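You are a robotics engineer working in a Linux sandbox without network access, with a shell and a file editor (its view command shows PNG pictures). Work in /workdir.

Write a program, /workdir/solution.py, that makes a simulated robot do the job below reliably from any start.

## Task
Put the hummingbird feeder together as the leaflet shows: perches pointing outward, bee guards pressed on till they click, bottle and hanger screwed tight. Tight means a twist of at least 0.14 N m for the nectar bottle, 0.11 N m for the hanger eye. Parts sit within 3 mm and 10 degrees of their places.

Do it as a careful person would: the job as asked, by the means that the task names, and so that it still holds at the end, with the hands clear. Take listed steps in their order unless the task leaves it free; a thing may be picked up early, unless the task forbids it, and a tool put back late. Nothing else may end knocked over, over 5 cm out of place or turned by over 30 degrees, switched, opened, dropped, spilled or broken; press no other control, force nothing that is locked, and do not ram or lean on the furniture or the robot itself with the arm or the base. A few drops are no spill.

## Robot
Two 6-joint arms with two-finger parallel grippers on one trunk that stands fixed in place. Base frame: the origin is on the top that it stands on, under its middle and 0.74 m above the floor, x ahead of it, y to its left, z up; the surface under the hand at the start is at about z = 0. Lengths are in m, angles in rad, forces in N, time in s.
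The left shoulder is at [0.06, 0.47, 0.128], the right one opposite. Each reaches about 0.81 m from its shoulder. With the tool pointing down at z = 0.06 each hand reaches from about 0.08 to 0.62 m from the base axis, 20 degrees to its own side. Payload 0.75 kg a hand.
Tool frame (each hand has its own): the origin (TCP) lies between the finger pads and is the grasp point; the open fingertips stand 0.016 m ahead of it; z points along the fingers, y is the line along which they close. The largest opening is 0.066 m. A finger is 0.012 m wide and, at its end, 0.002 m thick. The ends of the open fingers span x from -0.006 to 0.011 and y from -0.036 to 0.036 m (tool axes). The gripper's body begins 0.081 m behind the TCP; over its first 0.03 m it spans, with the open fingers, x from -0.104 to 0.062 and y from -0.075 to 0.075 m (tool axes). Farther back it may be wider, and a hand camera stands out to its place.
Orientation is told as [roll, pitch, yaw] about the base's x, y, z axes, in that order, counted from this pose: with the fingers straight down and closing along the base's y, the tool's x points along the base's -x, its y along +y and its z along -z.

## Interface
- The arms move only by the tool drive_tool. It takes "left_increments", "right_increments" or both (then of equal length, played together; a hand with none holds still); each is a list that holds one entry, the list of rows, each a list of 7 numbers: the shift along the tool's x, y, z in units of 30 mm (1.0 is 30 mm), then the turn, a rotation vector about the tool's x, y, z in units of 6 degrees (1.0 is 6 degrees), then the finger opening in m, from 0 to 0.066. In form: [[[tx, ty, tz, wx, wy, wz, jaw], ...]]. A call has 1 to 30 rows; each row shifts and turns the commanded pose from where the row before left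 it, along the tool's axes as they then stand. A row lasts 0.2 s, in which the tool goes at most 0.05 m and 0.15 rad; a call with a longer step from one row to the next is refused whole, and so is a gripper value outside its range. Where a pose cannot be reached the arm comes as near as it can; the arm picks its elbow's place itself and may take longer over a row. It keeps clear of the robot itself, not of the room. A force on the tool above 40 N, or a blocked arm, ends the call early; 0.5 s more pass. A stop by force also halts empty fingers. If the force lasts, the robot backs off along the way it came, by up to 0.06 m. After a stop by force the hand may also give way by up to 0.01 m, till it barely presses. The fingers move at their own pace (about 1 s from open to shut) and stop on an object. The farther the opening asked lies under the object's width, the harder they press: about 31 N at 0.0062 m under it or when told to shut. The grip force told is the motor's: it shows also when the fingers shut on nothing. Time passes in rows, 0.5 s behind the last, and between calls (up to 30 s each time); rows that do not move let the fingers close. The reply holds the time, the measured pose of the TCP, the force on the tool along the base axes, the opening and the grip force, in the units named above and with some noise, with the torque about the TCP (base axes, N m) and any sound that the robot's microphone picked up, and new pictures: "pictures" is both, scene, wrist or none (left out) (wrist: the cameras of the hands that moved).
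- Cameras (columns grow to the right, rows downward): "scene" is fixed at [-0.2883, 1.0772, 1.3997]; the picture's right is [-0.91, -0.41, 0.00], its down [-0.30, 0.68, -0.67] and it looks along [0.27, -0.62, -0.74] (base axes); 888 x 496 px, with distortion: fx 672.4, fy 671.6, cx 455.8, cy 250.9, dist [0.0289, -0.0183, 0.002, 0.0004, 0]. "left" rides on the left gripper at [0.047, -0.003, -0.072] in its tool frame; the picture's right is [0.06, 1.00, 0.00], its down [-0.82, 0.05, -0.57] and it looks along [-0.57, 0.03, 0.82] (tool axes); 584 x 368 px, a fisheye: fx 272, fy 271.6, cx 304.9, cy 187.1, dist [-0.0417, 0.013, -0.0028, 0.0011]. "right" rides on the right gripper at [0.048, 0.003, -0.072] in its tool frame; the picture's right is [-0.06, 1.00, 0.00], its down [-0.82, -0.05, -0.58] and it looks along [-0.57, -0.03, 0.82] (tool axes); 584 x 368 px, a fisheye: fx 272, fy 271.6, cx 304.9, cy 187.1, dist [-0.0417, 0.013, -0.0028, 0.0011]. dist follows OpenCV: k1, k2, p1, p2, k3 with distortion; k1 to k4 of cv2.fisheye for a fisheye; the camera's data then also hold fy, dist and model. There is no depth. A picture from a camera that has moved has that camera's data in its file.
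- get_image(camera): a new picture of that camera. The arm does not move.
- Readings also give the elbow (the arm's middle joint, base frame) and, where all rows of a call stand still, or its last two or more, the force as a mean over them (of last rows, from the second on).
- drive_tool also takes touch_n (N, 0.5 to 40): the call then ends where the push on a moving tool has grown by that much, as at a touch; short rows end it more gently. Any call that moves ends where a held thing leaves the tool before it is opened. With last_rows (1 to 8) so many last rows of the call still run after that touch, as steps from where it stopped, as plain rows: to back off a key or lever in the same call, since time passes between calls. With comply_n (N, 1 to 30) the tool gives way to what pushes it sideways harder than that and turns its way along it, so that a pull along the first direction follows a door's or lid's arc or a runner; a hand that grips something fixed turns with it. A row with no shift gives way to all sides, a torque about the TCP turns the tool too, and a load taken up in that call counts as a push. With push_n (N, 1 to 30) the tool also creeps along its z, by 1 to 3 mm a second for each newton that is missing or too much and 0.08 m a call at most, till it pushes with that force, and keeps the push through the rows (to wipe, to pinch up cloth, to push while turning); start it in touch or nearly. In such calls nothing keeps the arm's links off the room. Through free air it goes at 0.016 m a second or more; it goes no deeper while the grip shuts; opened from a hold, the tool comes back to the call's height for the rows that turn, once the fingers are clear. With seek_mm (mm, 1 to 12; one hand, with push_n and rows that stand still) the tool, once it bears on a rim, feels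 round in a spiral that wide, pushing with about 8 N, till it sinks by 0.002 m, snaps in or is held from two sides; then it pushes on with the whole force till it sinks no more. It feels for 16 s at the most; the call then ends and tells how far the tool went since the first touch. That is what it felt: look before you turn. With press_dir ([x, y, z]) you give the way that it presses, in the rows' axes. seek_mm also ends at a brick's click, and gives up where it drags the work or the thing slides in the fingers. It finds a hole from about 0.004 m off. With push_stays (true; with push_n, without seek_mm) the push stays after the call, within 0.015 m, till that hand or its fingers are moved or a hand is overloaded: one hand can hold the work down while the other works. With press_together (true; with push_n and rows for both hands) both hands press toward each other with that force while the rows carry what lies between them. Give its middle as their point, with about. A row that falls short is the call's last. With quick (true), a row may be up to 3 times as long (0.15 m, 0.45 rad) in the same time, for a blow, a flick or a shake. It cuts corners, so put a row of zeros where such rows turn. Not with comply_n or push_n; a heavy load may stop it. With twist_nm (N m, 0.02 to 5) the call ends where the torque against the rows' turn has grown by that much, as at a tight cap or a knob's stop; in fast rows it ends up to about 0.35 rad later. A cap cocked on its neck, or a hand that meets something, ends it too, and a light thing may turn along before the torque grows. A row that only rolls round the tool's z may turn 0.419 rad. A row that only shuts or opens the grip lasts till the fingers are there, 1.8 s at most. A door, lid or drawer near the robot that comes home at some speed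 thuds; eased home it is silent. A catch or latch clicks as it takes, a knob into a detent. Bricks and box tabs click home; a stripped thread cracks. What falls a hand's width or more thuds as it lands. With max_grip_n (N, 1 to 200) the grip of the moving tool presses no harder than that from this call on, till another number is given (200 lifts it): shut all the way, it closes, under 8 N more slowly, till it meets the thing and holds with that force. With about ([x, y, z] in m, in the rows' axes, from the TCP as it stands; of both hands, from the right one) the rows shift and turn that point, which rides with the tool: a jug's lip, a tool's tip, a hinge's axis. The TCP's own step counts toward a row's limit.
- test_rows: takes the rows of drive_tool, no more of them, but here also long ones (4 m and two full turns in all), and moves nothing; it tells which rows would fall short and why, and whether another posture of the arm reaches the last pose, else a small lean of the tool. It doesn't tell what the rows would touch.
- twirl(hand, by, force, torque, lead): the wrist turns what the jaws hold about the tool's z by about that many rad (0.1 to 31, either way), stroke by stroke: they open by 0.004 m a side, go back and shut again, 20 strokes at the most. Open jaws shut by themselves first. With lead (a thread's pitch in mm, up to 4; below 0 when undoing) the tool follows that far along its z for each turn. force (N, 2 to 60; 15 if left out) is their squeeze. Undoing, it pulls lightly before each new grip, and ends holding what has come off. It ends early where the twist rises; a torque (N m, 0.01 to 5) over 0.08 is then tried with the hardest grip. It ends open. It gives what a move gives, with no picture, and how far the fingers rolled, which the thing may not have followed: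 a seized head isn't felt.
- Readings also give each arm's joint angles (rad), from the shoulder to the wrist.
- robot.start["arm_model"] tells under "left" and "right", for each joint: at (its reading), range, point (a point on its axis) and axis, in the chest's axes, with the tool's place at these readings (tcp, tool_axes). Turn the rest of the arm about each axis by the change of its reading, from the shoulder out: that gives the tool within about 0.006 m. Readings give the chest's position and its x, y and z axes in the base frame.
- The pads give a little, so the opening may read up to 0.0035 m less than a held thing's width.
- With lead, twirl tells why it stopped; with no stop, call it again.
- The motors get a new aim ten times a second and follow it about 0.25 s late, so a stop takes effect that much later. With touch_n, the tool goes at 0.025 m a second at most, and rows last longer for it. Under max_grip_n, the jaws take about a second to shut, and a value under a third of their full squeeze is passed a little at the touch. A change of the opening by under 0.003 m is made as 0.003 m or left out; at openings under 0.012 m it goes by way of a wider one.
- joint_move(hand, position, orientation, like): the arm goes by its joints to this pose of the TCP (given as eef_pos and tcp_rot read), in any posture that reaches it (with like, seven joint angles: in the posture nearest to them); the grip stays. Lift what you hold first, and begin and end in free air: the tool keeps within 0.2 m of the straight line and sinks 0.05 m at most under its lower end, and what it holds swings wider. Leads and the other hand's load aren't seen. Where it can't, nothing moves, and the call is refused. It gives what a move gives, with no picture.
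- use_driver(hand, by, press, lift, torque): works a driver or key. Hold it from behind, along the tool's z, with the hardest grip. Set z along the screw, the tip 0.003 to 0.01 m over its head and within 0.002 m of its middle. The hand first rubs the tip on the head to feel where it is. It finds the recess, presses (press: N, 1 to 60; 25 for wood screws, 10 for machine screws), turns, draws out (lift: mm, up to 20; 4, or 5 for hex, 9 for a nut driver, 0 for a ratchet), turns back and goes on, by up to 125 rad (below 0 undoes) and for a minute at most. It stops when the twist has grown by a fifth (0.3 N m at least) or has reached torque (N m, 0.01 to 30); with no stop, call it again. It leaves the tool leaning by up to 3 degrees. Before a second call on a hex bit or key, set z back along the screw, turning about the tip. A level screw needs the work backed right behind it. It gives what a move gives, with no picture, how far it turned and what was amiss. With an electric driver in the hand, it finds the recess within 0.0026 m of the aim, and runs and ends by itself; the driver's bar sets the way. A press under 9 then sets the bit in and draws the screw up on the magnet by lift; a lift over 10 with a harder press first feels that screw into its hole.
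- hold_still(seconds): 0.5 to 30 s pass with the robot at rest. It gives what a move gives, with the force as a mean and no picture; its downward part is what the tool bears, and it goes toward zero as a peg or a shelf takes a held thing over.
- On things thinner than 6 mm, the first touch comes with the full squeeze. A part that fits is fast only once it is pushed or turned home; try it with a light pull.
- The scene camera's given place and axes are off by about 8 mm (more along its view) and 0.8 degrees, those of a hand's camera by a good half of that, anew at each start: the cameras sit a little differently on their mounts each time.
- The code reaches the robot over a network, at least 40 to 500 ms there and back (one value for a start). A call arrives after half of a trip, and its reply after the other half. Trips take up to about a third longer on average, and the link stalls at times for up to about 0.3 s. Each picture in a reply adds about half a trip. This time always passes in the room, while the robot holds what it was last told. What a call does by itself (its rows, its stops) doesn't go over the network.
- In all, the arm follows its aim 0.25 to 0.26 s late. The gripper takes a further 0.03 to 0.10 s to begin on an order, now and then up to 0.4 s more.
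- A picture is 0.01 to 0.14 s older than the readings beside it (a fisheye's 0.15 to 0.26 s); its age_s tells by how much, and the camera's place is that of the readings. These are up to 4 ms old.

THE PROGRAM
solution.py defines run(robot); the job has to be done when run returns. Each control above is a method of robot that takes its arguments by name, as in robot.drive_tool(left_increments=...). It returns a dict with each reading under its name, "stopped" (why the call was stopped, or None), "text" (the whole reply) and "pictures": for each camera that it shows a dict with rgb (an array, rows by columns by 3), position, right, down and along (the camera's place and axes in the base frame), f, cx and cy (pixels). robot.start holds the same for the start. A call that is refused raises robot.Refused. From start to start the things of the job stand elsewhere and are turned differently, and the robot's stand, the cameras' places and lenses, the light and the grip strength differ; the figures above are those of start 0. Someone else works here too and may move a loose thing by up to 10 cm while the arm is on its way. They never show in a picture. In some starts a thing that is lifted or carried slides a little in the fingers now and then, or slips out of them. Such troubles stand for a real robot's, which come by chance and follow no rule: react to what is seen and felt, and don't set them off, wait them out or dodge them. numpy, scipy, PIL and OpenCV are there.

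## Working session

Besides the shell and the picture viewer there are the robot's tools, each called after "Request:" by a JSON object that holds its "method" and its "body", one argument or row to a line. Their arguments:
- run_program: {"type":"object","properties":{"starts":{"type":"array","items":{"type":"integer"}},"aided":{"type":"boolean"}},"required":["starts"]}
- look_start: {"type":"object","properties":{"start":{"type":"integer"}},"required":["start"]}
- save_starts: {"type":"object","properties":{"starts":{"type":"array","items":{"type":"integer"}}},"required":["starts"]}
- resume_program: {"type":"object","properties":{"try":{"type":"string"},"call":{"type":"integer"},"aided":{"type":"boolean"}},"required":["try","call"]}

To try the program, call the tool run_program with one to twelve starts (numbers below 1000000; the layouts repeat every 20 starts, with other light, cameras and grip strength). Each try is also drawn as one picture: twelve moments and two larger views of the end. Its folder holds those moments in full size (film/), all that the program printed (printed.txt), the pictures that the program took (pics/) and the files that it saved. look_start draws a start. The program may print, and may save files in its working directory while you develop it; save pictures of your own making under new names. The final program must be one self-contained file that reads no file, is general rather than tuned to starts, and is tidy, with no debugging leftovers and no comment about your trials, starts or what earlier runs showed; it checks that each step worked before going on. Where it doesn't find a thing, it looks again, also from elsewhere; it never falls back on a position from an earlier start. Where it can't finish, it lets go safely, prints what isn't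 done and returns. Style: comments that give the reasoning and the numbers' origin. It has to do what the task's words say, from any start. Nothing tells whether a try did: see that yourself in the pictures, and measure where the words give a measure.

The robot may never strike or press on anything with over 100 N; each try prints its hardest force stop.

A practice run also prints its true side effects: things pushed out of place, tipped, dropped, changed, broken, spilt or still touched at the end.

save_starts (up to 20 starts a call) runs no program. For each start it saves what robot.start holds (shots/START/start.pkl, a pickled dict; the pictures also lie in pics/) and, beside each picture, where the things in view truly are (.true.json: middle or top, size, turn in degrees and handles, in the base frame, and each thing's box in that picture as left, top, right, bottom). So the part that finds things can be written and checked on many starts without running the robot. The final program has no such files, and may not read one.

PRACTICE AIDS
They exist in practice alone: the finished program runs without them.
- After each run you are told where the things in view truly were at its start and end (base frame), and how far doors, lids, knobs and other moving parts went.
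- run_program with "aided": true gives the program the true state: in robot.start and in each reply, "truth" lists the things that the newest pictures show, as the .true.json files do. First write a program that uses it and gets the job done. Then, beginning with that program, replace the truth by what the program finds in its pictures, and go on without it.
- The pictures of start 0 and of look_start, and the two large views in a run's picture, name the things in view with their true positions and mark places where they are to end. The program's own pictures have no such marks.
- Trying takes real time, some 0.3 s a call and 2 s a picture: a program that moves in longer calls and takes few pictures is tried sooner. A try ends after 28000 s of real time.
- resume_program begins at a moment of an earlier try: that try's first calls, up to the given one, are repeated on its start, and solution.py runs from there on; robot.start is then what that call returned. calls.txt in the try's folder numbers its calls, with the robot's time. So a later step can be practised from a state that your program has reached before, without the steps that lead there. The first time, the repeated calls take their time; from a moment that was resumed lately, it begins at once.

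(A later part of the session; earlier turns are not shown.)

```bash
cd /workdir; cat src/50_calibration.py src/55_view.py src/60_arm.py
```

```text
# ---------------------------------------------------------------------------
# Calibration. The hand lies some degrees from where it is read, mostly
# because each joint's zero is off. Pictures of the basin from several sides
# give these zeros and the seat of each camera.
# ---------------------------------------------------------------------------

class Calibration:
    # Expected size of the six zero errors, then of the camera's seat (shift,
    # turn); together they make the 2 to 6 degrees that the robot is known for.
    SPREAD = np.r_[0.02, 0.01, 0.015, 0.05, 0.04, 0.05, [3 * MM] * 3, [0.007] * 3]
    # What is left over in a single view: encoder steps and sag.
    SCATTER = np.diag(np.r_[[0.4 * MM] * 3, [0.002] * 3] ** 2)

    def __init__(self, start):
        self.errors = {hand: np.zeros(12) for hand in HANDS}
        self.seat = {}
        for hand in HANDS:
            data = start["pictures"][hand]
            U, _, V = np.linalg.svd(np.array([data["right"], data["down"], data["along"]]).T)
            tool = frame(Rotation.from_euler("xyz", start[hand + "_tcp_rot"]).as_matrix(),
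                         start[hand + "_eef_pos"]) @ DOWN
            self.seat[hand] = inv(tool) @ frame(U @ V, data["position"])
        self.places = []        # x, y, yaw of the basin wherever it has stood
        self.views = []

    def zeros(self, hand):
        return self.errors[hand][:6]

    def mount(self, hand):
        """The camera in the tool frame."""
        return self.seat[hand] @ twist(self.errors[hand][6:])

    def camera(self, hand, read):
        return forward(hand, read + self.zeros(hand)) @ self.mount(hand)

    def add(self, hand, read, fit):
        """Take in a view of the basin. If it does not agree with the others,
        the basin has been moved, and a new place is begun."""
        weight = np.linalg.inv(4 * np.linalg.inv(fit.information + np.eye(6)) + self.SCATTER)
        if self.places:
            before = dict(self.errors), list(self.places)
            quarters = np.round((self.places[-1][2] - heading(fit.place)) / BASIN.period)
            spin = turn("z", quarters * BASIN.period)
            change = np.kron(np.eye(2), spin[:3, :3])
            self.views.append((hand, read, fit.pose @ spin, change.T @ weight @ change, len(self.places) - 1))
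            misfit = self.solve()
            if misfit[-1] < 4 and np.abs(self.errors[hand] / self.SPREAD).max() < 4:
                return
            log("NEW PLACE", misfit, self.errors[hand] / self.SPREAD)  #D
            self.views.pop()
            self.errors, self.places = before
        self.places.append(np.r_[fit.place[:2, 3], heading(fit.place)])
        self.views.append((hand, read, fit.pose, weight, len(self.places) - 1))
        self.solve()

    def solve(self):
        """Gauss-Newton over all views; returns each view's misfit in sigmas."""
        size = 24 + 3 * len(self.places)
        prior = np.r_[np.tile(self.SPREAD ** -2, 2), np.zeros(size - 24)]
        for round_ in range(8):
            H = np.diag(prior + 1e-3)
            pull = prior * np.r_[self.errors["left"], self.errors["right"], np.zeros(size - 24)]
            misfits = []
            for hand, read, seen, weight, place in self.views:
                basin, camera = on_table(*self.places[place]), self.camera(hand, read)
                miss = untwist(inv(seen) @ inv(camera) @ basin)
                points, axes = joint_axes(hand, read + self.zeros(hand))
                points = np.r_[points, np.tile(camera[:3, 3], (6, 1))]
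                axes = np.r_[axes, np.zeros((3, 3)), camera[:3, :3].T]
                shifts = np.cross(axes, basin[:3, 3] - points)
                shifts[6:9] = camera[:3, :3].T
                J = np.zeros((6, size))
                first = 12 * HANDS.index(hand)
                J[:, first:first + 12] = -np.c_[shifts @ basin[:3, :3], axes @ basin[:3, :3]].T
                J[:3, 24 + 3 * place:26 + 3 * place] = basin[:2, :3].T
                J[5, 26 + 3 * place] = 1
                misfits.append(np.sqrt(miss @ weight @ miss / 6))
                weight = weight / (1 + (misfits[-1] / 2) ** 2 * (round_ > 1))
                H += J.T @ weight @ J
                pull += J.T @ weight @ miss
            step = -np.linalg.solve(H, pull)
            for k, hand in enumerate(HANDS):
                self.errors[hand] = self.errors[hand] + step[12 * k:12 * k + 12]
            self.places = list(np.array(self.places) + step[24:].reshape(-1, 3))
        return np.array(misfits)


# ---------------------------------------------------------------------------
# Finding things in a picture.
# ---------------------------------------------------------------------------

# How far a guess may be off before the calibration, when the camera may be
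# turned by 6 degrees.
UNCALIBRATED = np.r_[[20 * MM] * 3, 0.1, 0.1, 0.3]


class View:
    """A picture with the readings that belong to it."""

    def __init__(self, arm, data):
        self.hand, self.calibration = arm.hand, arm.calibration
        self.picture, self.read, self.fingers = Picture(data), arm.read, fingers_mesh(arm.opening)
        self.opening = arm.opening  #D

    @property
    def camera(self):
        return self.calibration.camera(self.hand, self.read)

    @property
    def tool(self):
        return forward(self.hand, self.read + self.calibration.zeros(self.hand))

    def pixels(self, points):
        return self.picture.project(apply(inv(self.camera), points))

    def ground(self, pixels, height):
        """Where the rays through these pixels meet that height."""
        camera = self.camera
        rays = self.picture.rays(pixels) @ camera[:3, :3].T
        return camera[:3, 3] + rays * ((height - camera[2, 3]) / np.minimum(rays[..., 2:], -0.05))

    def covers(self, things):
        """The fingers and these things as meshes in the camera frame."""
        to_camera = inv(self.camera)
        return ([(self.fingers, inv(self.calibration.mount(self.hand)))]
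                + [(thing.kind.mesh, to_camera @ thing.pose) for thing in things])

    def sees(self, points, things=()):
        """Which points are in the picture and not hidden by fingers or things."""
        local = apply(inv(self.camera), points)
        seen = self.picture.inside(self.picture.project(local)) & (local[:, 2] > 0.02)
        for mesh, pose in self.covers(things):
            distance = norm(local[seen])
            seen[seen] = mesh.depth(pose, local[seen] / distance[:, None]) > distance
        return seen

    def fit(self, kind, guess, spread, things=(), axes=None, **options):
        """Refine a pose given in the base frame. spread is told in the frame
        axes, or else along the base's axes and about the thing's middle."""
        axes = frame(p=apply(guess, kind.middle)) if axes is None else axes
        fit = Fit(kind.mesh, self.picture, inv(self.camera) @ guess, spread, self.covers(things),
                  axes=inv(guess) @ axes, **options)
        fit.place = self.camera @ fit.pose
        return fit

    def agreement(self, kind, pixels):
        """Which of the kind's cloud points, seen at these pixels, have its colours."""
        agrees = np.zeros(pixels.shape[:-1], bool)
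        for k, colour in enumerate(kind.mesh.colours):
            own = kind.cloud_solid == k
            agrees[..., own] = self.picture.pick(self.picture.mask(colour), pixels[..., own, :])
        return agrees

    def blobs(self, kind):
        """The boxes (middle, size) of patches that have the kind's colour and
        lie on the wood, unlike those printed on the leaflet."""
        mask = self.picture.mask(shade if kind is BLOCK else kind.colour)
        _, labels, stats, _ = cv2.connectedComponentsWithStats(mask.astype(np.uint8))
        for label, (left, top, width, height, area) in enumerate(stats):
            size = np.array([width, height])
            middle = (left, top) + (size - 1) / 2
            spot = self.ground(middle, 0.01)
            if label == 0 or area < 25 or not (-0.05 < spot[0] < 0.75 and abs(spot[1]) < 0.75):
                continue
            rim = middle + (size / 2 + 4) * [(np.cos(a), np.sin(a)) for a in np.arange(24) * np.pi / 12] * 1.2
            if self.picture.pick(self.picture.mask(wood), rim).mean() > 0.4:
                yield middle, size

    def locate(self, kind, blob, rests, spread, things=()):
        """The best fit of the kind to a blob, or None: each rest is tried at
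        every yaw with its box on the blob's, and the best few are refined."""
        middle, size = blob
        shown = np.array([colour is kind.colour for colour in kind.mesh.colours])[kind.cloud_solid]
        if kind is BLOCK:
            shown = (norm(kind.cloud[:, :2]) < 20 * MM) & (kind.cloud[:, 2] > 17 * MM)
        guesses = []
        for rest in rests:
            height = apply(rest, kind.cloud[shown])[:, 2].mean()
            spot = self.ground(middle, height)
            period = kind.period if abs(rest[2, 2]) > 0.99 else 2 * np.pi
            poses = np.array([on_table(*spot[:2], yaw) @ rest for yaw in np.arange(0, period + 1e-3, 7.5 * DEG)])
            for _ in range(3):
                pixels = self.pixels(kind.cloud @ poses[:, :3, :3].transpose(0, 2, 1) + poses[:, None, :3, 3])
                low, high = pixels[:, shown].min(1), pixels[:, shown].max(1)
                poses[:, :3, 3] += spot - self.ground((low + high) / 2, height)
            off = (np.abs(high - low - size) / (size + 6)).max(1)
            score = np.where(off < 0.3, self.agreement(kind, pixels).mean(1) - off, -1)
            guesses += [(poses[k], 0.1 * (rest is rests[0])) for k in np.argsort(-score)[:2] if score[k] > 0.3]
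        reach = np.clip(size.max() / 8, 3, 10)
        fits = {self.fit(kind, guess, spread, things, reaches=np.geomspace(reach, 2, 5)): usual for guess, usual in guesses}
        return max(fits, key=lambda fit: fit.share + fit.inner / 2 + fits[fit], default=None)


# ---------------------------------------------------------------------------
# One arm. All poses and joint angles here are true ones; the calibration's
# zeros and the joints' slack are added only when rows are made of them.
# ---------------------------------------------------------------------------

# A joint stays put till its aim is this far ahead of it (friction over
# stiffness), so the aim is led by as much in the way that the joint moves.
SLACK = np.array([0.0045, 0.012, 0.007, 0.002, 0.003, 0.004])
# How far each joint sags (rad) per metre of lever; fitted to the readings.
WRIST_SAG = np.array([0, 0.04, 0.025, 0, 0, 0])
HAND_SAG = np.array([0, 0, 0, 0.116, 0.03, 0])
HAND_WEIGHT = np.array([-0.02, 0, -0.1])
# N m per rad that a joint's aim is ahead; at the tool this is about 1 N per mm.
STIFFNESS = np.array([43, 265, 227, 78, 37, 25])


class Arm:
    def __init__(self, robot, hand, calibration):
        self.robot, self.hand, self.calibration = robot, hand, calibration
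        self.note(robot.start)
        self.jaw = WIDEST
        self.goal = self.q          # where the arm was last sent
        self.aim = None             # the commanded pose
        self.anchored = False       # whether that is known exactly
        self.way = np.zeros(6)      # the sense in which each joint last moved
        self.bias = np.zeros(6)     # the sag that is left, learnt from the readings
        self.push = 0.0             # the force with which the fingertips are to bear down
        self.held = None

    def note(self, reply):
        self.reply = reply
        self.read = reading(reply, self.hand)
        self.opening = reply[self.hand + "_opening"]

    @property
    def q(self):
        return self.read + self.calibration.zeros(self.hand)

    @property
    def pose(self):
        return forward(self.hand, self.q)

    @property
    def target(self):
        return forward(self.hand, self.goal)

    @property
    def gripping(self):
        return self.reply[self.hand + "_grip_force"] > 3 and self.opening > 4 * MM

    def balls(self, q, opening=None):
        """Balls round the arm and what it holds."""
        extra = finger_balls(max(self.opening, self.jaw) if opening is None else opening)
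        if self.held:
            points = apply(self.held.local, self.held.kind.cloud[::4])
            extra = np.r_[extra, np.c_[points, np.full(len(points), 2 * MM)]]
        return arm_balls(self.hand, q, extra)

    def command_for(self, q):
        # The sag grows with the levers of the wrist and of the hand.
        points, axes = joint_axes(self.hand, q)
        wrist, hand, tip = (np.cross(axes, point - points)[:, 2] for point in
                            (points[4], *apply(forward(self.hand, q), np.array([HAND_WEIGHT, FINGERTIP]))))
        # Merely aiming lower would also push sideways, and drag the work along.
        sag = WRIST_SAG * wrist + HAND_SAG * hand - self.push * tip / STIFFNESS
        return q - self.calibration.zeros(self.hand) + sag + self.bias + SLACK * self.way

    def call(self, control, **arguments):
        try:
            self.note(getattr(self.robot, control)(**arguments))
        except self.robot.Refused as refusal:
            self.lose_aim()
            raise Trouble(f"the {self.hand} arm refused a move: {refusal}") from refusal
        count_call(self, control)  #D
        return self.reply

    def anchor(self):
        """Rows are steps from the commanded pose, which the robot does not
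        tell; a joint move to where the arm is makes it known."""
        self.way[:] = 0
        q = self.command_for(self.goal)
        self.aim, self.anchored = forward(self.hand, q), True
        angles = Rotation.from_matrix((self.aim @ DOWN)[:3, :3]).as_euler("xyz")
        self.call("joint_move", hand=self.hand, position=self.aim[:3, 3].tolist(),
                  orientation=angles.tolist(), like=np.insert(q, 2, 0).tolist())

    def lose_aim(self):
        """After a stop or a push the command is only about where the arm is."""
        self.way[:] = 0
        self.goal, self.anchored = self.q, False
        self.aim = forward(self.hand, self.command_for(self.goal))

    def rows(self, start, poses):
        steps = [untwist(inv(A) @ B) for A, B in zip([start] + poses, poses)]
        return [(step / np.repeat([0.03, 6 * DEG], 3)).tolist() + [self.jaw] for step in steps]

    def follow(self, path, look=False, rest=0):
        """Go through the joint angles in path, one row each (more if a step
        is too long for a row). With look, the last reply brings a picture."""
        if np.isnan(path).any():
            raise Trouble(f"the {self.hand} arm cannot reach there")
        poses = [self.aim]
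        for q in path:
            moved = q - self.goal
            self.way = np.where(np.abs(moved) > 1e-4, np.sign(moved), self.way)
            self.goal, pose = q, forward(self.hand, self.command_for(q))
            step = untwist(inv(poses[-1]) @ pose)
            count = int(max(norm(step[:3]) / 0.049, norm(step[3:]) / 0.148)) + 1
            poses += [between(poses[-1], pose, (k + 1) / count) for k in range(count)]
        # A picture is up to 0.26 s old and the joints creep, so the arm rests first.
        poses += poses[-1:] * max(rest, 5 * look)
        for first in range(0, len(poses) - 1, 30):
            part = poses[first + 1:first + 31]
            wanted = {"pictures": "wrist"} if look and first + 31 >= len(poses) else {}
            self.call("drive_tool", **{self.hand + "_increments": [self.rows(self.aim, part)]}, **wanted)
            self.aim = part[-1]
            fell_short = "out of reach" in self.reply["text"] or "would meet" in self.reply["text"]
            if self.reply["stopped"] or fell_short:
                log("STOP", self.hand, self.reply["stopped"], extra_text(self.reply))  #D
                self.lose_aim()
                raise Trouble(f"the {self.hand} arm stopped: {self.reply['stopped'] or 'out of reach'}")
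        return View(self, self.reply["pictures"][self.hand]) if look else None

    def line(self, T, step=0.02, start=None):
        """Joint angles along the straight line to the tool pose T."""
        start = self.target if start is None else start
        way = untwist(inv(start) @ T)
        count = int(max(norm(way[:3]) / step, norm(way[3:]) / 0.13)) + 1
        return inverse(self.hand, np.array([start @ twist(way * (k + 1) / count) for k in range(count)]))

    def sweep(self, a, b):
        """Joint angles from a to b, all joints evenly, in steps of one row."""
        poses = np.array([forward(self.hand, q) for q in np.linspace(a, b, 7)])
        steps = np.array([untwist(inv(A) @ B) for A, B in zip(poses, poses[1:])])
        count = int(6 * max(norm(steps[:, :3]).max() / 0.04, norm(steps[:, 3:]).max() / 0.135)) + 1
        return np.linspace(a, b, count + 1)[1:]

    def approach(self, T, back=8 * MM):
        """A path that comes down on T with every joint moving, so that all
        lag alike each time and what is left can be learnt as bias."""
        end = inverse(self.hand, T)
        run = end - inverse(self.hand, shift(z=back) @ T)
        run = np.where(np.abs(run) > 0.004, run, np.where(run < -0.001, -0.004, 0.004))
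        return np.array([end - run * share for share in (1, 1, 0.6, 0.3, 0.1, 0)])

    def settle(self, T, point=FINGERTIP, within=0.7 * MM, tries=4):
        """Bring the tool to T, judged at that point of it, by the readings."""
        for _ in range(tries):
            self.follow(self.approach(T), rest=3)
            miss = norm(apply(self.pose, point) - apply(T, point))
            if miss < within:
                break
            self.bias = np.clip(self.bias + 0.7 * (self.goal - self.q), -0.03, 0.03)

    def move(self, offset, step=0.02, **options):
        """Go straight on by this offset, told in the base axes."""
        return self.follow(self.line(frame(p=offset) @ self.target, step), **options)

    def bear_down(self, push, rest=3):
        self.push = push
        self.follow([self.goal], rest=rest)

    def set_jaw(self, jaw, look=False):
        self.jaw = float(np.clip(jaw, 0, WIDEST))
        return self.follow([], look, rest=2)
```

```bash
cd /workdir; cat src/65_world.py src/70_motion.py
```

```text
# ---------------------------------------------------------------------------
# The map of the table.
# ---------------------------------------------------------------------------

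# The robot's mast and its arms' feet as cylinders (x, y, radius, bottom, top).
ROBOT = np.array([(0, 0, 0.055, -1, 2)] + [(*SHOULDER[hand][:2], radius, -1, top) for hand in HANDS
                                           for radius, top in ((0.11, 0.012), (0.078, 0.085), (0.065, 0.18))])
# The table in cells of 1 cm, as far as the arms reach.
CELLS = np.stack(np.meshgrid(np.arange(0, 0.8, 0.01), np.arange(-0.66, 0.661, 0.01), [0.0],
                             indexing="ij"), -1)[:, :, 0]
LEAFLET_SLOPE = 60 * DEG        # it leans back a little more than this


def gaps(cylinders, points):
    """Each point's distance from the nearest upright cylinder; below 0 inside."""
    out = norm(points[..., None, :2] - cylinders[:, :2]) - cylinders[:, 2]
    over = np.maximum(cylinders[:, 3] - points[..., None, 2], points[..., None, 2] - cylinders[:, 4])
    return (np.hypot(np.maximum(out, 0), np.maximum(over, 0)) + np.minimum(np.maximum(out, over), 0)).min(-1)


def like(kind, pose, other):
    """Of the poses in which the kind looks the same, the one nearest to other."""
    spin = heading(inv(pose) @ other)
    return pose @ turn("z", np.round(spin / kind.period) * kind.period if kind.period else spin)


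class Thing:
    """A part that lies on the table, or rides on a parent: a hand or the basin."""

    def __init__(self, kind, pose):
        self.kind, self.parent, self.local = kind, None, pose
        self.view, self.range = None, np.inf    # the view it was measured in, and from how far
        self.fast = False                       # pressed or screwed home

    @property
    def pose(self):
        return self.local if self.parent is None else self.parent.pose @ self.local

    @property
    def middle(self):
        return apply(self.pose, self.kind.middle)

    @property
    def rest(self):
        """The number of the kind's rest that it lies in."""
        return int(np.argmax([rest[2, :3] @ self.pose[2, :3] if self.kind.period else
                              -abs(rest[2, 2] - self.pose[2, 2]) for rest in self.kind.rests]))

    @property
    def levelled(self):
        """The pose without the errors in height and tilt."""
        rest = self.kind.rests[self.rest]
        flat = self.pose @ inv(rest)
        if abs(rest[2, 2]) < 0.9:
            return on_table(*flat[:2, 3], np.arctan2(*self.pose[1::-1, 2])) @ rest
        return on_table(*flat[:2, 3], heading(flat)) @ rest

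    def attach(self, parent, pose):
        self.parent, self.local = parent, pose if parent is None else inv(parent.pose) @ pose


class World:
    def __init__(self, arms):
        self.arms, self.things = arms, []
        self.basin = None
        self.lost_at = None     # where a thing was last missed
        self.bare, self.paper, self.seen = np.zeros((3, *CELLS.shape[:2]), bool)
        self.leaflet = np.full(CELLS.shape[1], 9.0)     # the x of its foot at each y

    def all(self, kind):
        return [thing for thing in self.things if thing.kind is kind]

    def loose(self, kind):
        return [thing for thing in self.all(kind) if thing.parent is None]

    def mounted(self, kind):
        return [thing for thing in self.all(kind) if isinstance(thing.parent, Thing)]

    def before(self, view, middle, radius, but=None):
        """The things that may hide some of a ball from the view."""
        eye = view.camera[:3, 3]
        way = (middle - eye) / norm(middle - eye)
        return [thing for thing in self.things if thing is not but
                and norm(np.cross(thing.middle - eye, way)) < radius + thing.kind.radius
                and (thing.middle - middle) @ way < radius + thing.kind.radius]

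    def update(self, view):
        """Follow the known things in a picture, and look for those missing."""
        for thing in [thing for thing in self.things if thing.parent is None]:
            self.track(view, thing)
        for kind in KINDS:
            for blob in view.blobs(kind) if len(self.all(kind)) < kind.count else ():
                self.discover(view, kind, blob)
        cells = CELLS.reshape(-1, 3)
        distance = norm(CELLS - view.camera[:3, 3])
        shown = view.sees(cells).reshape(distance.shape) & (distance < 0.5)
        self.seen |= shown & (distance < 0.36)
        pixels = view.pixels(CELLS)
        self.bare |= shown & view.picture.pick(view.picture.mask(wood), pixels)
        self.paper |= shown & view.picture.pick(view.picture.mask(white), pixels)
        # The leaflet is the large white patch where no view has shown wood.
        _, labels, stats, _ = cv2.connectedComponentsWithStats(cv2.morphologyEx(
            (self.paper & ~self.bare).astype(np.uint8), cv2.MORPH_OPEN, np.ones((2, 2))))
        sheet = (labels > 0) & (stats[labels, cv2.CC_STAT_WIDTH] > 17)
        self.leaflet = minimum_filter1d(np.where(sheet, CELLS[..., 0] - 0.005, 9).min(0), 5)

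    def track(self, view, thing):
        kind, distance = thing.kind, norm(thing.middle - view.camera[:3, 3])
        others = self.before(view, thing.middle, kind.radius, thing)
        if distance > 0.4 or view.sees(apply(thing.pose, kind.cloud[::3]), others).mean() < (0.15 if kind is BASIN else 0.4):
            return
        fit = view.fit(kind, thing.levelled, kind.spread, others, reaches=(6, 4, 3, 2, 2))
        if fit.share < 0.8:
            fits = self.seek_basin(view) if kind is BASIN else [
                view.locate(kind, blob, kind.rests, kind.spread, others)
                for blob in view.blobs(kind) if self.owner(view, kind, blob) is thing]
            fit = max([fit] + [f for f in fits if f and f.count > 0.5 * fit.count], key=lambda f: f.share + 0.1 * (f is fit))
        if fit.count > (50 if kind is BASIN else 12) and fit.share > kind.share:
            if distance < 1.3 * thing.range or norm(apply(fit.place, kind.middle) - thing.middle) > 0.01:
                thing.local, thing.view, thing.range = like(kind, fit.place, thing.pose), view, distance
        elif distance < 1.3 * thing.range and self.absent(view, thing):
            log("gone", kind.name, thing.middle)  #D
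            self.forget(thing)

    def absent(self, view, thing):
        """Whether a thing's place is in plain view, and without its colour."""
        kind = thing.kind
        points = apply(thing.pose, kind.cloud[kind.cloud_solid == 0])
        shown = view.sees(points, self.before(view, thing.middle, kind.radius, thing))
        return shown.mean() > 0.6 and view.picture.pick(view.picture.mask(kind.colour), view.pixels(points[shown])).mean() < 0.15

    def seek_basin(self, view):
        """Fits of the basin, with all that it carries, where the table looks reddest."""
        basin, before, fits = self.basin, self.basin.local, []
        pixels = view.pixels(CELLS + [0, 0, 0.022])
        redness = uniform_filter(1.0 * (view.picture.pick(view.picture.mask(red), pixels) & view.picture.inside(pixels)), 11)
        reddest = CELLS[redness > redness.max() - 0.04].mean(0)
        for spot, yaw in itertools.product((before[:3, 3], reddest), range(-40, 50, 10)):
            if norm(spot - before[:3, 3]) < 0.16:
                basin.local = on_table(*spot[:2], heading(before) + yaw * DEG)
                others = self.before(view, basin.middle, BASIN.radius, basin)
                fits.append(view.fit(BASIN, basin.local, BASIN.spread, others, reaches=(12, 8, 5, 3, 2, 2)))
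        basin.local = before
        return fits

    def forget(self, thing):
        """Take a thing off the map. The basin cannot get far, and stays on it."""
        self.lost_at = thing.middle * [1, 1, 0]
        if thing is self.basin:
            thing.attach(None, thing.levelled)
            thing.range = np.inf
        elif thing in self.things:
            self.things.remove(thing)
            for rider in [other for other in self.things if other.parent is thing]:
                self.forget(rider)

    def complete(self):
        return len(self.things) == sum(kind.count for kind in KINDS)

    def owner(self, view, kind, blob):
        """The known thing of that colour that a blob belongs to, if any."""
        eye, ray = view.camera[:3, 3], view.camera[:3, :3] @ view.picture.rays(blob[0])
        offs = [(norm(np.cross(thing.middle - eye, ray)) - thing.kind.radius, k)
                for k, thing in enumerate(self.things) if kind.colour in thing.kind.mesh.colours]
        off, k = min(offs, default=(np.inf, 0))
        return self.things[k] if off < (12 * MM if off < np.inf and self.things[k].kind is kind else 0) else None

    def discover(self, view, kind, blob):
        spot = view.ground(blob[0], 0.01)
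        if (len(self.all(kind)) >= kind.count or self.owner(view, kind, blob)
                or norm(spot - view.camera[:3, 3]) > 0.45):
            return
        others = self.before(view, spot, kind.radius)
        fit = view.locate(kind, blob, kind.rests, kind.spread, others)
        if fit and fit.count > 14 and fit.share > kind.share + 0.08:
            thing = Thing(kind, fit.place)
            if all(norm(thing.middle - other.middle) > kind.radius for other in self.all(kind)):
                self.basin = thing if kind is BASIN else self.basin
                thing.view, thing.range = view, norm(thing.middle - view.camera[:3, 3])
                self.things.append(thing)

    def clearance(self, arm, balls, ignore=(), floor=0.0, spare=0.0, alone=False):
        """The least gap between balls and their surroundings, with that much
        more to spare round the loose things. alone: the other arm will make way."""
        points, radii = balls[:, :3], balls[:, 3]
        foot = np.interp(points[:, 1], CELLS[0, :, 1], self.leaflet)
        found = [points[:, 2] - floor, gaps(ROBOT, points),
                 (foot - points[:, 0]) * np.sin(LEAFLET_SLOPE) + points[:, 2] * np.cos(LEAFLET_SLOPE)]
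        for thing in self.things:
            if thing not in ignore and thing.parent is not arm:
                pose = thing.pose
                if norm(points - apply(pose, thing.kind.middle)).min() < thing.kind.radius + 0.09:
                    found.append(gaps(thing.kind.hull, apply(inv(pose), points))
                                 - spare * (thing.parent is None and thing.kind is not BASIN))
        other = self.arms[1 - self.arms.index(arm)]
        if not alone and norm(points - other.pose[:3, 3]).min() < 0.35:
            others = arm_balls(other.hand, other.q, finger_balls(other.opening)[::4])
            found.append((norm(points[:, None] - others[:, :3]) - others[:, 3]).min(1) - 0.01)
        return (np.min(found, 0) - radii).min()


# ---------------------------------------------------------------------------
# Getting about and looking about.
# ---------------------------------------------------------------------------

TRAVEL_GAP = 15 * MM        # a fast arm strays about 10 mm from its path


class Scout:
    """Moves the arms clear of what is on the map, and fills the map."""

    def __init__(self, robot):
        self.robot, self.calibration = robot, Calibration(robot.start)
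        self.arms = [Arm(robot, hand, self.calibration) for hand in HANDS]
        self.world = World(self.arms)
        self.attempt = 0        # at the present step
        self.height = 0.12      # of an empty hand under way, till the map is made

    def whim(self, count):
        """Chance costs for a choice of postures, so that a new attempt differs from a failed one."""
        return min(self.attempt, 3) * np.random.default_rng(self.attempt).random(count)

    def raised(self, arm, q, height):
        """A path from q till nothing of the hand or its load is under that
        height: straight up as far as it reaches, then by the shoulder."""
        balls = arm.balls(q)
        rise, T = height - (balls[:, 2] - balls[:, 3]).min(), forward(arm.hand, q)
        path = [q]
        count = int(np.ceil(max(rise, 0) / 0.025))
        for k in range(1, count + 1):
            above = inverse(arm.hand, shift(z=rise * k / count) @ T)
            if not np.isfinite(strain(above)):
                above = path[-1] - [0, rise / count / norm(T[:2, 3] - SHOULDER[arm.hand][:2]), 0, 0, 0, 0]
            path.append(above)

    def route(self, arm, end):
        """The lowest clear path to the joint angles end: up, across and down."""
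        def gap(path):
            return min(self.world.clearance(arm, arm.balls(q)) for q in path)

        # A load is carried low, so that it comes to no harm should it slip.
        heights = [h for h in (0.022, 0.04, 0.056, 0.07) if arm.held] + [self.height, 0.12, 0.17, 0.25]
        least = [min(gap([q]), TRAVEL_GAP) - 3 * MM for q in (arm.goal, end)]
        best = (0, None)
        for height in heights:
            up, down = self.raised(arm, arm.goal, height), self.raised(arm, end, height)[::-1]
            if gap(up) < min(least[0], 2 * MM) or gap(down) < min(least[1], 2 * MM):
                continue
            straight = arm.line(forward(arm.hand, down[0]), 0.035, forward(arm.hand, up[-1]))
            middles = [arm.sweep(up[-1], down[0])]
            if np.isfinite(strain(straight)).all() and np.abs(np.diff(np.r_[up[-1:], straight], axis=0)).max() < 0.3:
                middles.insert(0, straight)
            # Else round by the side, drawn in toward the shoulder.
            drawn_in = (up[-1] + down[0]) / 2 + [0, -0.4, 0.4, 0, 0, 0]
            middles.append(np.r_[arm.sweep(up[-1], drawn_in), arm.sweep(drawn_in, down[0])])
            for middle in middles:
                path = np.r_[up[1:], middle, down[1:]]
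                room = gap(middle) - min(gap(up[-1:]), gap(down[:1]), TRAVEL_GAP) + 2 * MM
                if room > 0 and (gap(middle) > TRAVEL_GAP or height > 0.2):
                    return path
                best = max(best, (gap(middle), path), key=lambda option: option[0])
        if best[1] is None:
            raise Trouble(f"there is no clear way for the {arm.hand} arm")
        return best[1]

    def travel(self, arm, T, look=False):
        """Go to the tool pose T, with the other arm out of the way."""
        end = inverse(arm.hand, T)
        if not np.isfinite(strain(end)):
            raise Trouble(f"the {arm.hand} arm cannot reach there")
        if not arm.anchored:
            arm.anchor()
        return arm.follow(self.route(arm, end), look)

    def park(self, arm):
        T = shift(0.27, -0.5 * SIDE[arm.hand], 0.24) @ DOWN
        if norm(arm.target[:3, 3] - T[:3, 3]) > 0.01:
            self.travel(arm, T)

    def other(self, arm):
        return self.arms[1 - self.arms.index(arm)]

    def viewpoints(self, arm, point, distance, tilts=(-40, -25, -10, 5, 20, 35), aside=0.25):
        """Postures in which the camera sees a point from that far, that much
        (rad) off the picture's middle, away from the fingers; and how steeply."""
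        mount = self.calibration.mount(arm.hand)
        poses = np.array([turn("z", yaw * DEG) @ turn("y", tilt * DEG) @ DOWN for yaw in ROUND for tilt in tilts])
        cameras = poses @ mount
        aims = cameras[:, :3, 2] * np.cos(aside) - cameras[:, :3, 1] * np.sin(aside)
        poses[:, :3, 3] = point - distance * aims - cameras[:, :3, 3]
        q = inverse(arm.hand, poses)
        fine = np.isfinite(strain(q))
        return q[fine], -aims[fine, 2]

    def airy(self, arm, q):
        """Whether a posture is fit for looking from."""
        balls = arm.balls(q)
        return ((balls[:, 2] - balls[:, 3]).min() > 0.75 * self.height
                and (balls[:, 0] + balls[:, 3] - balls[:, 2] / 2).max() < (0.5 if self.height > 0.1 else 0.7)
                and self.world.clearance(arm, balls, alone=True) > 0.02)

    def look_at(self, point, distance=0.27, arms=None):
        """Look at a point with the arm that does it best."""
        options = []
        for arm in arms or self.arms:
            for farther in (0, 0.06, 0.12):
                q, steep = self.viewpoints(arm, point, distance + farther)
                cost = (strain(q) + 6 * (1 - steep) + 25 * farther + 0.4 * norm(q - arm.goal)
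                        + self.whim(len(q)))
                options += zip(cost, itertools.repeat(arm), q)
        for _, arm, q in sorted(options, key=lambda option: option[0]):
            if self.airy(arm, q):
                self.park(self.other(arm))
                arm.jaw = arm.jaw if arm.held else WIDEST
                return self.travel(arm, forward(arm.hand, q), look=True)
        return None

    def search(self, done, near=None):
        """Look over the table, beginning near a point, till done() is true."""
        world = self.world
        reach = np.min([norm(CELLS[..., :2] - SHOULDER[hand][:2]) for hand in HANDS], 0)
        area = (reach < 0.72) & (gaps(ROBOT, CELLS) > 0.02) & (CELLS[..., 0] < 0.67)
        world.seen[:] = False
        while not done():
            left = area & ~world.seen & (CELLS[..., 0] < world.leaflet)
            # The thickest patch of unseen cells that is near comes first.
            worth = uniform_filter(left.astype(float), 17) * left
            if left.sum() < 30:
                return False
            start = self.last if near is None else near
            cell = CELLS.reshape(-1, 3)[np.argmax(worth / (0.3 + norm(CELLS - start)) ** (1 if near is None else 6))]
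            view = self.look_at(cell if world.seen.any() or near is None else near)
            if view:
                world.update(view)
                log("search", view.hand, cell[:2], left.sum(), len(world.things))  #D
            world.seen |= norm(CELLS - cell) < (0.04 if view else 0.08)
            self.last = cell
        return True

    def spot_basin(self, view):
        """The middle of the largest red patch, if it is as large as the basin."""
        for middle, size in sorted(view.blobs(BASIN), key=lambda blob: -blob[1].prod()):
            spot = view.ground(middle, 0.02)
            if size.max() / view.picture.focal[0] * norm(spot - view.camera[:3, 3]) > 0.095:
                return spot, (middle, size)
        return None, None

    def find_basin(self, arm):
        """Roughly where the basin is, without trust in the calibration."""
        for x, y in [(0.3, 0), (0.4, -0.15), (0.2, -0.15), (0.2, 0.15), (0.4, 0.15), (0.3, -0.35), (0.3, 0.35)]:
            view = self.look_at(np.array([x, y, 0]), 0.3, [arm])
            spot = self.spot_basin(view)[0] if view else None
            if spot is not None:
                return spot
        raise Trouble("the basin is not to be seen")

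    def calibrate(self, arm, count, distances):
        """Add that many views of the basin, each as unlike the others as may be."""
        calibration, used = self.calibration, []
        spot = np.r_[calibration.places[-1][:2], 0.02] if calibration.places else self.find_basin(arm)
        self.park(self.other(arm))
        arm.jaw = WIDEST
        for attempt in range(2 * count + 4):
            q = np.concatenate([self.viewpoints(arm, spot, distance, aside=aside)[0]
                                for distance in distances for aside in (0.1, 0.3)])
            novelty = np.min([norm((q - u) * [2, 2, 2, 2, 2, 0.6]) for u in used], 0) if used else -norm(q - arm.goal)
            order = np.argsort(0.5 * strain(q) - novelty)
            used.append(next((q[k] for k in order if self.airy(arm, q[k])), None))
            if used[-1] is None:
                break
            view = self.travel(arm, forward(arm.hand, used[-1]), look=True)
            seen, blob = self.spot_basin(view)
            fits = [view.locate(BASIN, blob, BASIN.rests, UNCALIBRATED)] if blob else []
            if calibration.places:
                fits.append(view.fit(BASIN, on_table(*calibration.places[-1]), UNCALIBRATED, reaches=(10, 7, 4, 3, 2, 2)))
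            fit = max(filter(None, fits), key=lambda f: f.share + f.inner / 2, default=None)
            log("cal", arm.hand, fit and round(fit.share, 2), fit and fit.count, end="; ")  #D
            if fit and fit.share > 0.7 and fit.count > 60:
                calibration.add(arm.hand, view.read, fit)
                spot, count = np.r_[calibration.places[-1][:2], 0.02], count - 1
                if count == 0:
                    return
            else:
                spot = self.find_basin(arm) if seen is None else seen
        raise Trouble(f"the {arm.hand} camera cannot be calibrated on the basin")

    def survey(self):
        for arm in self.arms:
            arm.anchor()
        for arm in self.arms:
            self.calibrate(arm, 6, (0.2, 0.26, 0.33))
        self.last = np.r_[self.calibration.places[-1][:2], 0]
        self.search(lambda: False)
        self.height = 0.075
```

```bash
cd /workdir; cat src/80_handling.py
```

```text
# ---------------------------------------------------------------------------
# Taking things and putting them somewhere.
# ---------------------------------------------------------------------------

HOVER = 45 * MM         # above a grip, for a close look before the hand goes down
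SQUEEZE = 6 * MM        # the jaws are told this much under a width: about 30 N
LET_GO = 7 * MM         # and this much over it to let go
# How far a held part may be from where it was last seen (tool axes): the
# pads fix it across the jaws, but it can slide and swing between them.
IN_HAND = np.r_[2 * MM, 0.7 * MM, 2 * MM, 0.02, 0.06, 0.04]

Move = collections.namedtuple("Move", "arm grip width opening within goal cost")


class Handler(Scout):
    def effort(self, arm, tools, lift, level=0.17):
        """Joint angles and cost of tool poses: inf where they or the poses
        that much above are out of reach, or the jaws do not close level."""
        q = inverse(arm.hand, tools)
        lean = np.arccos(np.clip(-tools[..., 2, 2], -1, 1))
        fine = (np.abs(tools[..., 2, 1]) < level) & (lean < 65 * DEG)
        fine &= np.isfinite(strain(inverse(arm.hand, shift(z=lift) @ tools)))
        return q, np.where(fine, strain(q) + (lean / (35 * DEG)) ** 2, np.inf)

    def opening_for(self, arm, thing, tool, width, spare):
        """The widest fitting opening with which the hand can come down on a thing."""
        floor = thing.pose[2, 3] - thing.levelled[2, 3]
        for more in (26, 18, 12):
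            opening = min(width + more * MM, WIDEST)
            balls = np.concatenate([arm_balls(arm.hand, inverse(arm.hand, shift(z=lift) @ tool), finger_balls(opening))
                                    for lift in (0, 15 * MM, HOVER)])
            if self.world.clearance(arm, balls, floor=floor, spare=spare * (more > 12), alone=True) > 0:
                return opening
        return None

    def plan(self, thing, goals, extra=0.0, grips=None, arms=None, lift=0.03):
        """The easiest Move that brings a thing to one of the goal poses, which
        cost that much extra; None if there is none."""
        grips, options = grips or thing.kind.grips, []
        for arm in arms or self.arms:
            picks = thing.pose @ grips.tool
            q, cost = self.effort(arm, picks, HOVER)
            cost += grips.cost + 0.1 * norm(q - arm.goal) + self.whim(len(q))
            usable = np.nonzero(np.isfinite(cost))[0]
            ends, total = self.effort(arm, goals[:, None] @ grips.tool[usable], lift)
            total = 1.5 * total + cost[usable] + 0.05 * norm(ends - q[usable]) + np.reshape(extra, (-1, 1))
            options += [(total[m, n], arm, usable[n], m, ends[m, n]) for m, n in zip(*np.nonzero(np.isfinite(total)))]
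        options.sort(key=lambda option: option[0])
        openings, blocked = {}, set()
        for cost, arm, n, m, end in options:
            if (arm, n) not in openings:
                openings[arm, n] = self.opening_for(arm, thing, thing.pose @ grips.tool[n], grips.width[n], 3 * MM)
            # Many grips of a round part end in the same posture.
            posture = (arm, *np.round(end, 3))
            if openings[arm, n] and posture not in blocked:
                balls = arm_balls(arm.hand, end, finger_balls(grips.width[n] + LET_GO))
                if self.world.clearance(arm, balls, ignore=[thing], spare=3 * MM, alone=True) > 0:
                    return Move(arm, grips.tool[n], grips.width[n], openings[arm, n], grips.within, m, cost)
                blocked.add(posture)
        return None

    def take(self, thing, plan):
        """Pick a thing up as plan() says. It is asked anew after each look,
        as the thing may lie otherwise than was thought."""
        view = None
        for _ in range(5):
            move = plan()
            if move is None:
                raise Trouble(f"no way to take the {thing.kind.name}")
            arm, hover = move.arm, shift(z=HOVER) @ thing.pose @ move.grip
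            off = untwist(inv(arm.target) @ hover)
            if view and thing.view is view and view.hand == arm.hand and norm(off[:3]) < 0.02 and norm(off[3:]) < 0.3:
                break
            self.park(self.other(arm))
            arm.jaw = max(move.opening, min(move.width + 0.03, WIDEST))
            view = self.travel(arm, hover, look=True)
            self.world.update(view)
            log("hover", thing.kind.name, arm.hand, "cost %.1f" % move.cost, "q", arm.goal.round(2), thing.view is view, snap("hover", view))  #D
            if thing not in self.world.things:
                raise Trouble(f"the {thing.kind.name} is no longer there")
        else:
            self.world.forget(thing)
            raise Trouble(f"the {thing.kind.name} cannot be made out")
        arm.jaw = move.opening
        arm.follow(arm.line(shift(z=20 * MM) @ thing.pose @ move.grip))
        arm.settle(shift(z=12 * MM) @ thing.pose @ move.grip, within=1.5 * MM)
        # Each picture starts from the same guess, lest errors add up.
        guess, spread = thing.pose, thing.kind.spread * [0.4, 0.4, 0.5, 1, 1, 0.3]
        for _ in range(3):
            arm.settle(thing.pose @ move.grip, within=0.7 * move.within[0], tries=3)
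            view = arm.follow([], look=True)
            others = self.world.before(view, thing.middle, thing.kind.radius, thing)
            fit = view.fit(thing.kind.close, guess, spread, others)
            if fit.share > thing.kind.share:
                thing.local = fit.place
            off = apply(inv(view.tool) @ thing.pose @ move.grip, FINGERTIP) - FINGERTIP
            log("  at grip", "share %.2f" % fit.share, "off", off * 1e3, "lag", (arm.pose[:3, 3] - arm.target[:3, 3]) * 1e3, "z %.1f" % ((thing.pose - thing.levelled)[2, 3] * 1e3), snap("grip", view, [fit]))  #D
            if fit.share > thing.kind.share and (np.abs(off) < move.within).all():
                break
        else:
            if fit.share < 0.35 or norm(off) > 4 * MM:
                arm.move([0, 0, HOVER])
                raise Trouble(f"the {thing.kind.name} is not between the fingers")
        arm.set_jaw(move.width - SQUEEZE)
        log("  grip", arm.opening, arm.reply[arm.hand + "_grip_force"])  #D
        if not arm.gripping or abs(arm.opening + 1.5 * MM - move.width) > 4 * MM:
            arm.set_jaw(move.opening)
            arm.move([0, 0, HOVER])
            raise Trouble(f"the grip on the {thing.kind.name} failed")
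        # The jaws have pushed the part to their middle.
        across = apply(inv(arm.pose) @ thing.pose @ move.grip, FINGERTIP)[1]
        thing.parent, thing.local, arm.held = arm, shift(y=-across) @ inv(arm.pose) @ thing.pose, thing
        self.check_held(arm, arm.move([0, 0, 18 * MM], 6 * MM, look=True))
        return move

    def check_held(self, arm, view):
        """Measure how the part sits between the fingers."""
        thing = arm.held
        if not arm.gripping:
            raise Trouble(f"the {thing.kind.name} has slipped out of the fingers")

        def fit_from(slide, swing):
            guess = view.tool @ frame(p=FINGERTIP + slide) @ turn("y", swing) @ frame(p=-FINGERTIP) @ thing.local
            return view.fit(thing.kind.close, guess, IN_HAND, axes=view.tool @ frame(p=FINGERTIP), reaches=(5, 3, 2, 2))

        fit = fit_from(np.zeros(3), 0)
        if fit.share < 0.75:
            fit = max([fit] + [fit_from(np.array([x, 0, z]) * MM, swing) for x, z in ((0, 0), (-3, 0), (3, 0), (0, 3), (0, -3), (0, 6))
                               for swing in (-0.25, 0, 0.25)], key=lambda f: f.count * (1.15 if f is fit else 1))
        change = untwist(inv(view.tool) @ fit.place @ inv(thing.local)) if fit.count else 0  #D
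        log("  held", "share %.2f %.2f n %d" % (fit.share, fit.inner, fit.count), "d", (apply(inv(view.tool) @ fit.place, thing.kind.middle) - apply(thing.local, thing.kind.middle)) * 1e3, np.degrees(change[3:]).round(1) if fit.count else 0, snap("held", view, [fit]))  #D
        if fit.share > 0.5:
            thing.local = inv(view.tool) @ fit.place
        return fit.share > 0.5

    def let_go(self, arm, parent=None, rise=HOVER):
        """Open the jaws, rise, and look at what was left."""
        thing = arm.held
        thing.attach(parent, thing.pose)
        arm.held, thing.range = None, np.inf
        arm.set_jaw(arm.opening + 1.5 * MM + LET_GO)
        arm.move([0, 0, 15 * MM], 5 * MM)
        arm.jaw = min(arm.jaw + 0.02, WIDEST)
        return arm.follow(self.raised(arm, arm.goal, arm.target[2, 3] + rise - 0.035), look=True)

    def put_down(self, arm, goal):
        thing = arm.held
        view = self.travel(arm, shift(z=18 * MM) @ goal @ inv(thing.local), look=True)
        self.check_held(arm, view)
        tool = goal @ inv(thing.local)
        arm.settle(shift(z=9 * MM) @ tool, within=1.5 * MM)
        # A little too deep: the soft joints give way, and nothing is dropped.
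        arm.follow(arm.line(shift(z=-2 * MM) @ tool, 3 * MM))
        log("  put", (arm.pose[:3, 3] - tool[:3, 3]) * 1e3)  #D
        view = self.let_go(arm)
        self.world.update(view)
        log("  left at", thing.view is view, (thing.pose[:3, 3] - goal[:3, 3]) * 1e3, snap("left", view))  #D

    def free_spots(self, thing, cost):
        """A few well separated places with room for a thing and the fingers,
        cheapest first by cost(points)."""
        points = CELLS[::2, ::2].reshape(-1, 3)
        room = thing.kind.radius + 0.022
        free = ((gaps(ROBOT, points) > room + 0.04) & (norm(points - self.site[:3, 3]) > KEEP_CLEAR + thing.kind.radius + 0.01)
                & (points[:, 0] < 0.56 - thing.kind.radius) & (points[:, 0] > 0.07) & (np.abs(points[:, 1]) < 0.5))
        for other in self.world.things:
            if other is not thing:
                free &= norm(points[:, :2] - other.middle[:2]) > room + other.kind.radius
        points, spots = points[free], []
        for point in points[np.argsort(cost(points))]:
            if len(spots) < 8 and all(norm(point - spot) > 0.035 for spot in spots):
                spots.append(point)
        return np.array(spots)

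    def shift_to(self, thing, goals, extra=0.0):
        move = self.take(thing, lambda: self.plan(thing, goals, extra))
        self.put_down(move.arm, goals[move.goal])

    def lay_aside(self, thing, rests, onward):
        """Move a thing to a free spot, in the first of these rests that it can
        be brought into; onward(points) is the cost of going on from there."""
        def cost(points):
            reach = np.min([norm(points[:, :2] - arm_reach) for arm_reach in shoulders], 0)
            return onward(points) + 3 * norm(points - thing.middle) + 30 * np.maximum(reach - 0.52, 0)

        shoulders = [SHOULDER[hand][:2] for hand in HANDS if norm(thing.middle[:2] - SHOULDER[hand][:2]) < 0.55]
        shoulders = shoulders or [SHOULDER["left" if thing.middle[1] > 0 else "right"][:2]]
        spots = self.free_spots(thing, cost)
        for rest in rests:
            centred = frame(p=-apply(rest, thing.kind.middle) * [1, 1, 0]) @ rest
            goals = np.array([on_table(*spot[:2], yaw * DEG) @ centred for spot in spots for yaw in ROUND[::2]])
            extra = np.repeat(cost(spots), len(ROUND[::2]))
            if self.plan(thing, goals, extra):
                return self.shift_to(thing, goals, extra)
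        raise Trouble(f"there is nowhere to put the {thing.kind.name}")

    def nearest_rest(self, arm, thing):
        """A pose on a free spot in which the hand can leave what it holds."""
        spots = self.free_spots(thing, lambda points: norm(points - thing.middle)
                                + 3 * np.maximum(norm(points[:, :2] - SHOULDER[arm.hand][:2]) - 0.5, 0))
        goals = np.array([on_table(*spot[:2], yaw * DEG) @ frame(p=-apply(rest, thing.kind.middle) * [1, 1, 0]) @ rest
                          for rest in thing.kind.rests for spot in spots for yaw in ROUND[::2]])
        q, cost = self.effort(arm, goals @ inv(thing.local), 0.03, level=0.4)
        for k in np.argsort(cost + 0.3 * norm(q - arm.goal) + np.arange(len(goals)) / 100):
            balls = arm_balls(arm.hand, q[k], finger_balls(arm.opening + LET_GO)) if np.isfinite(cost[k]) else None
            if balls is not None and self.world.clearance(arm, balls, floor=-2 * MM, alone=True) > 0:
                return goals[k]
        raise Trouble(f"there is nowhere to put the {thing.kind.name}")
```

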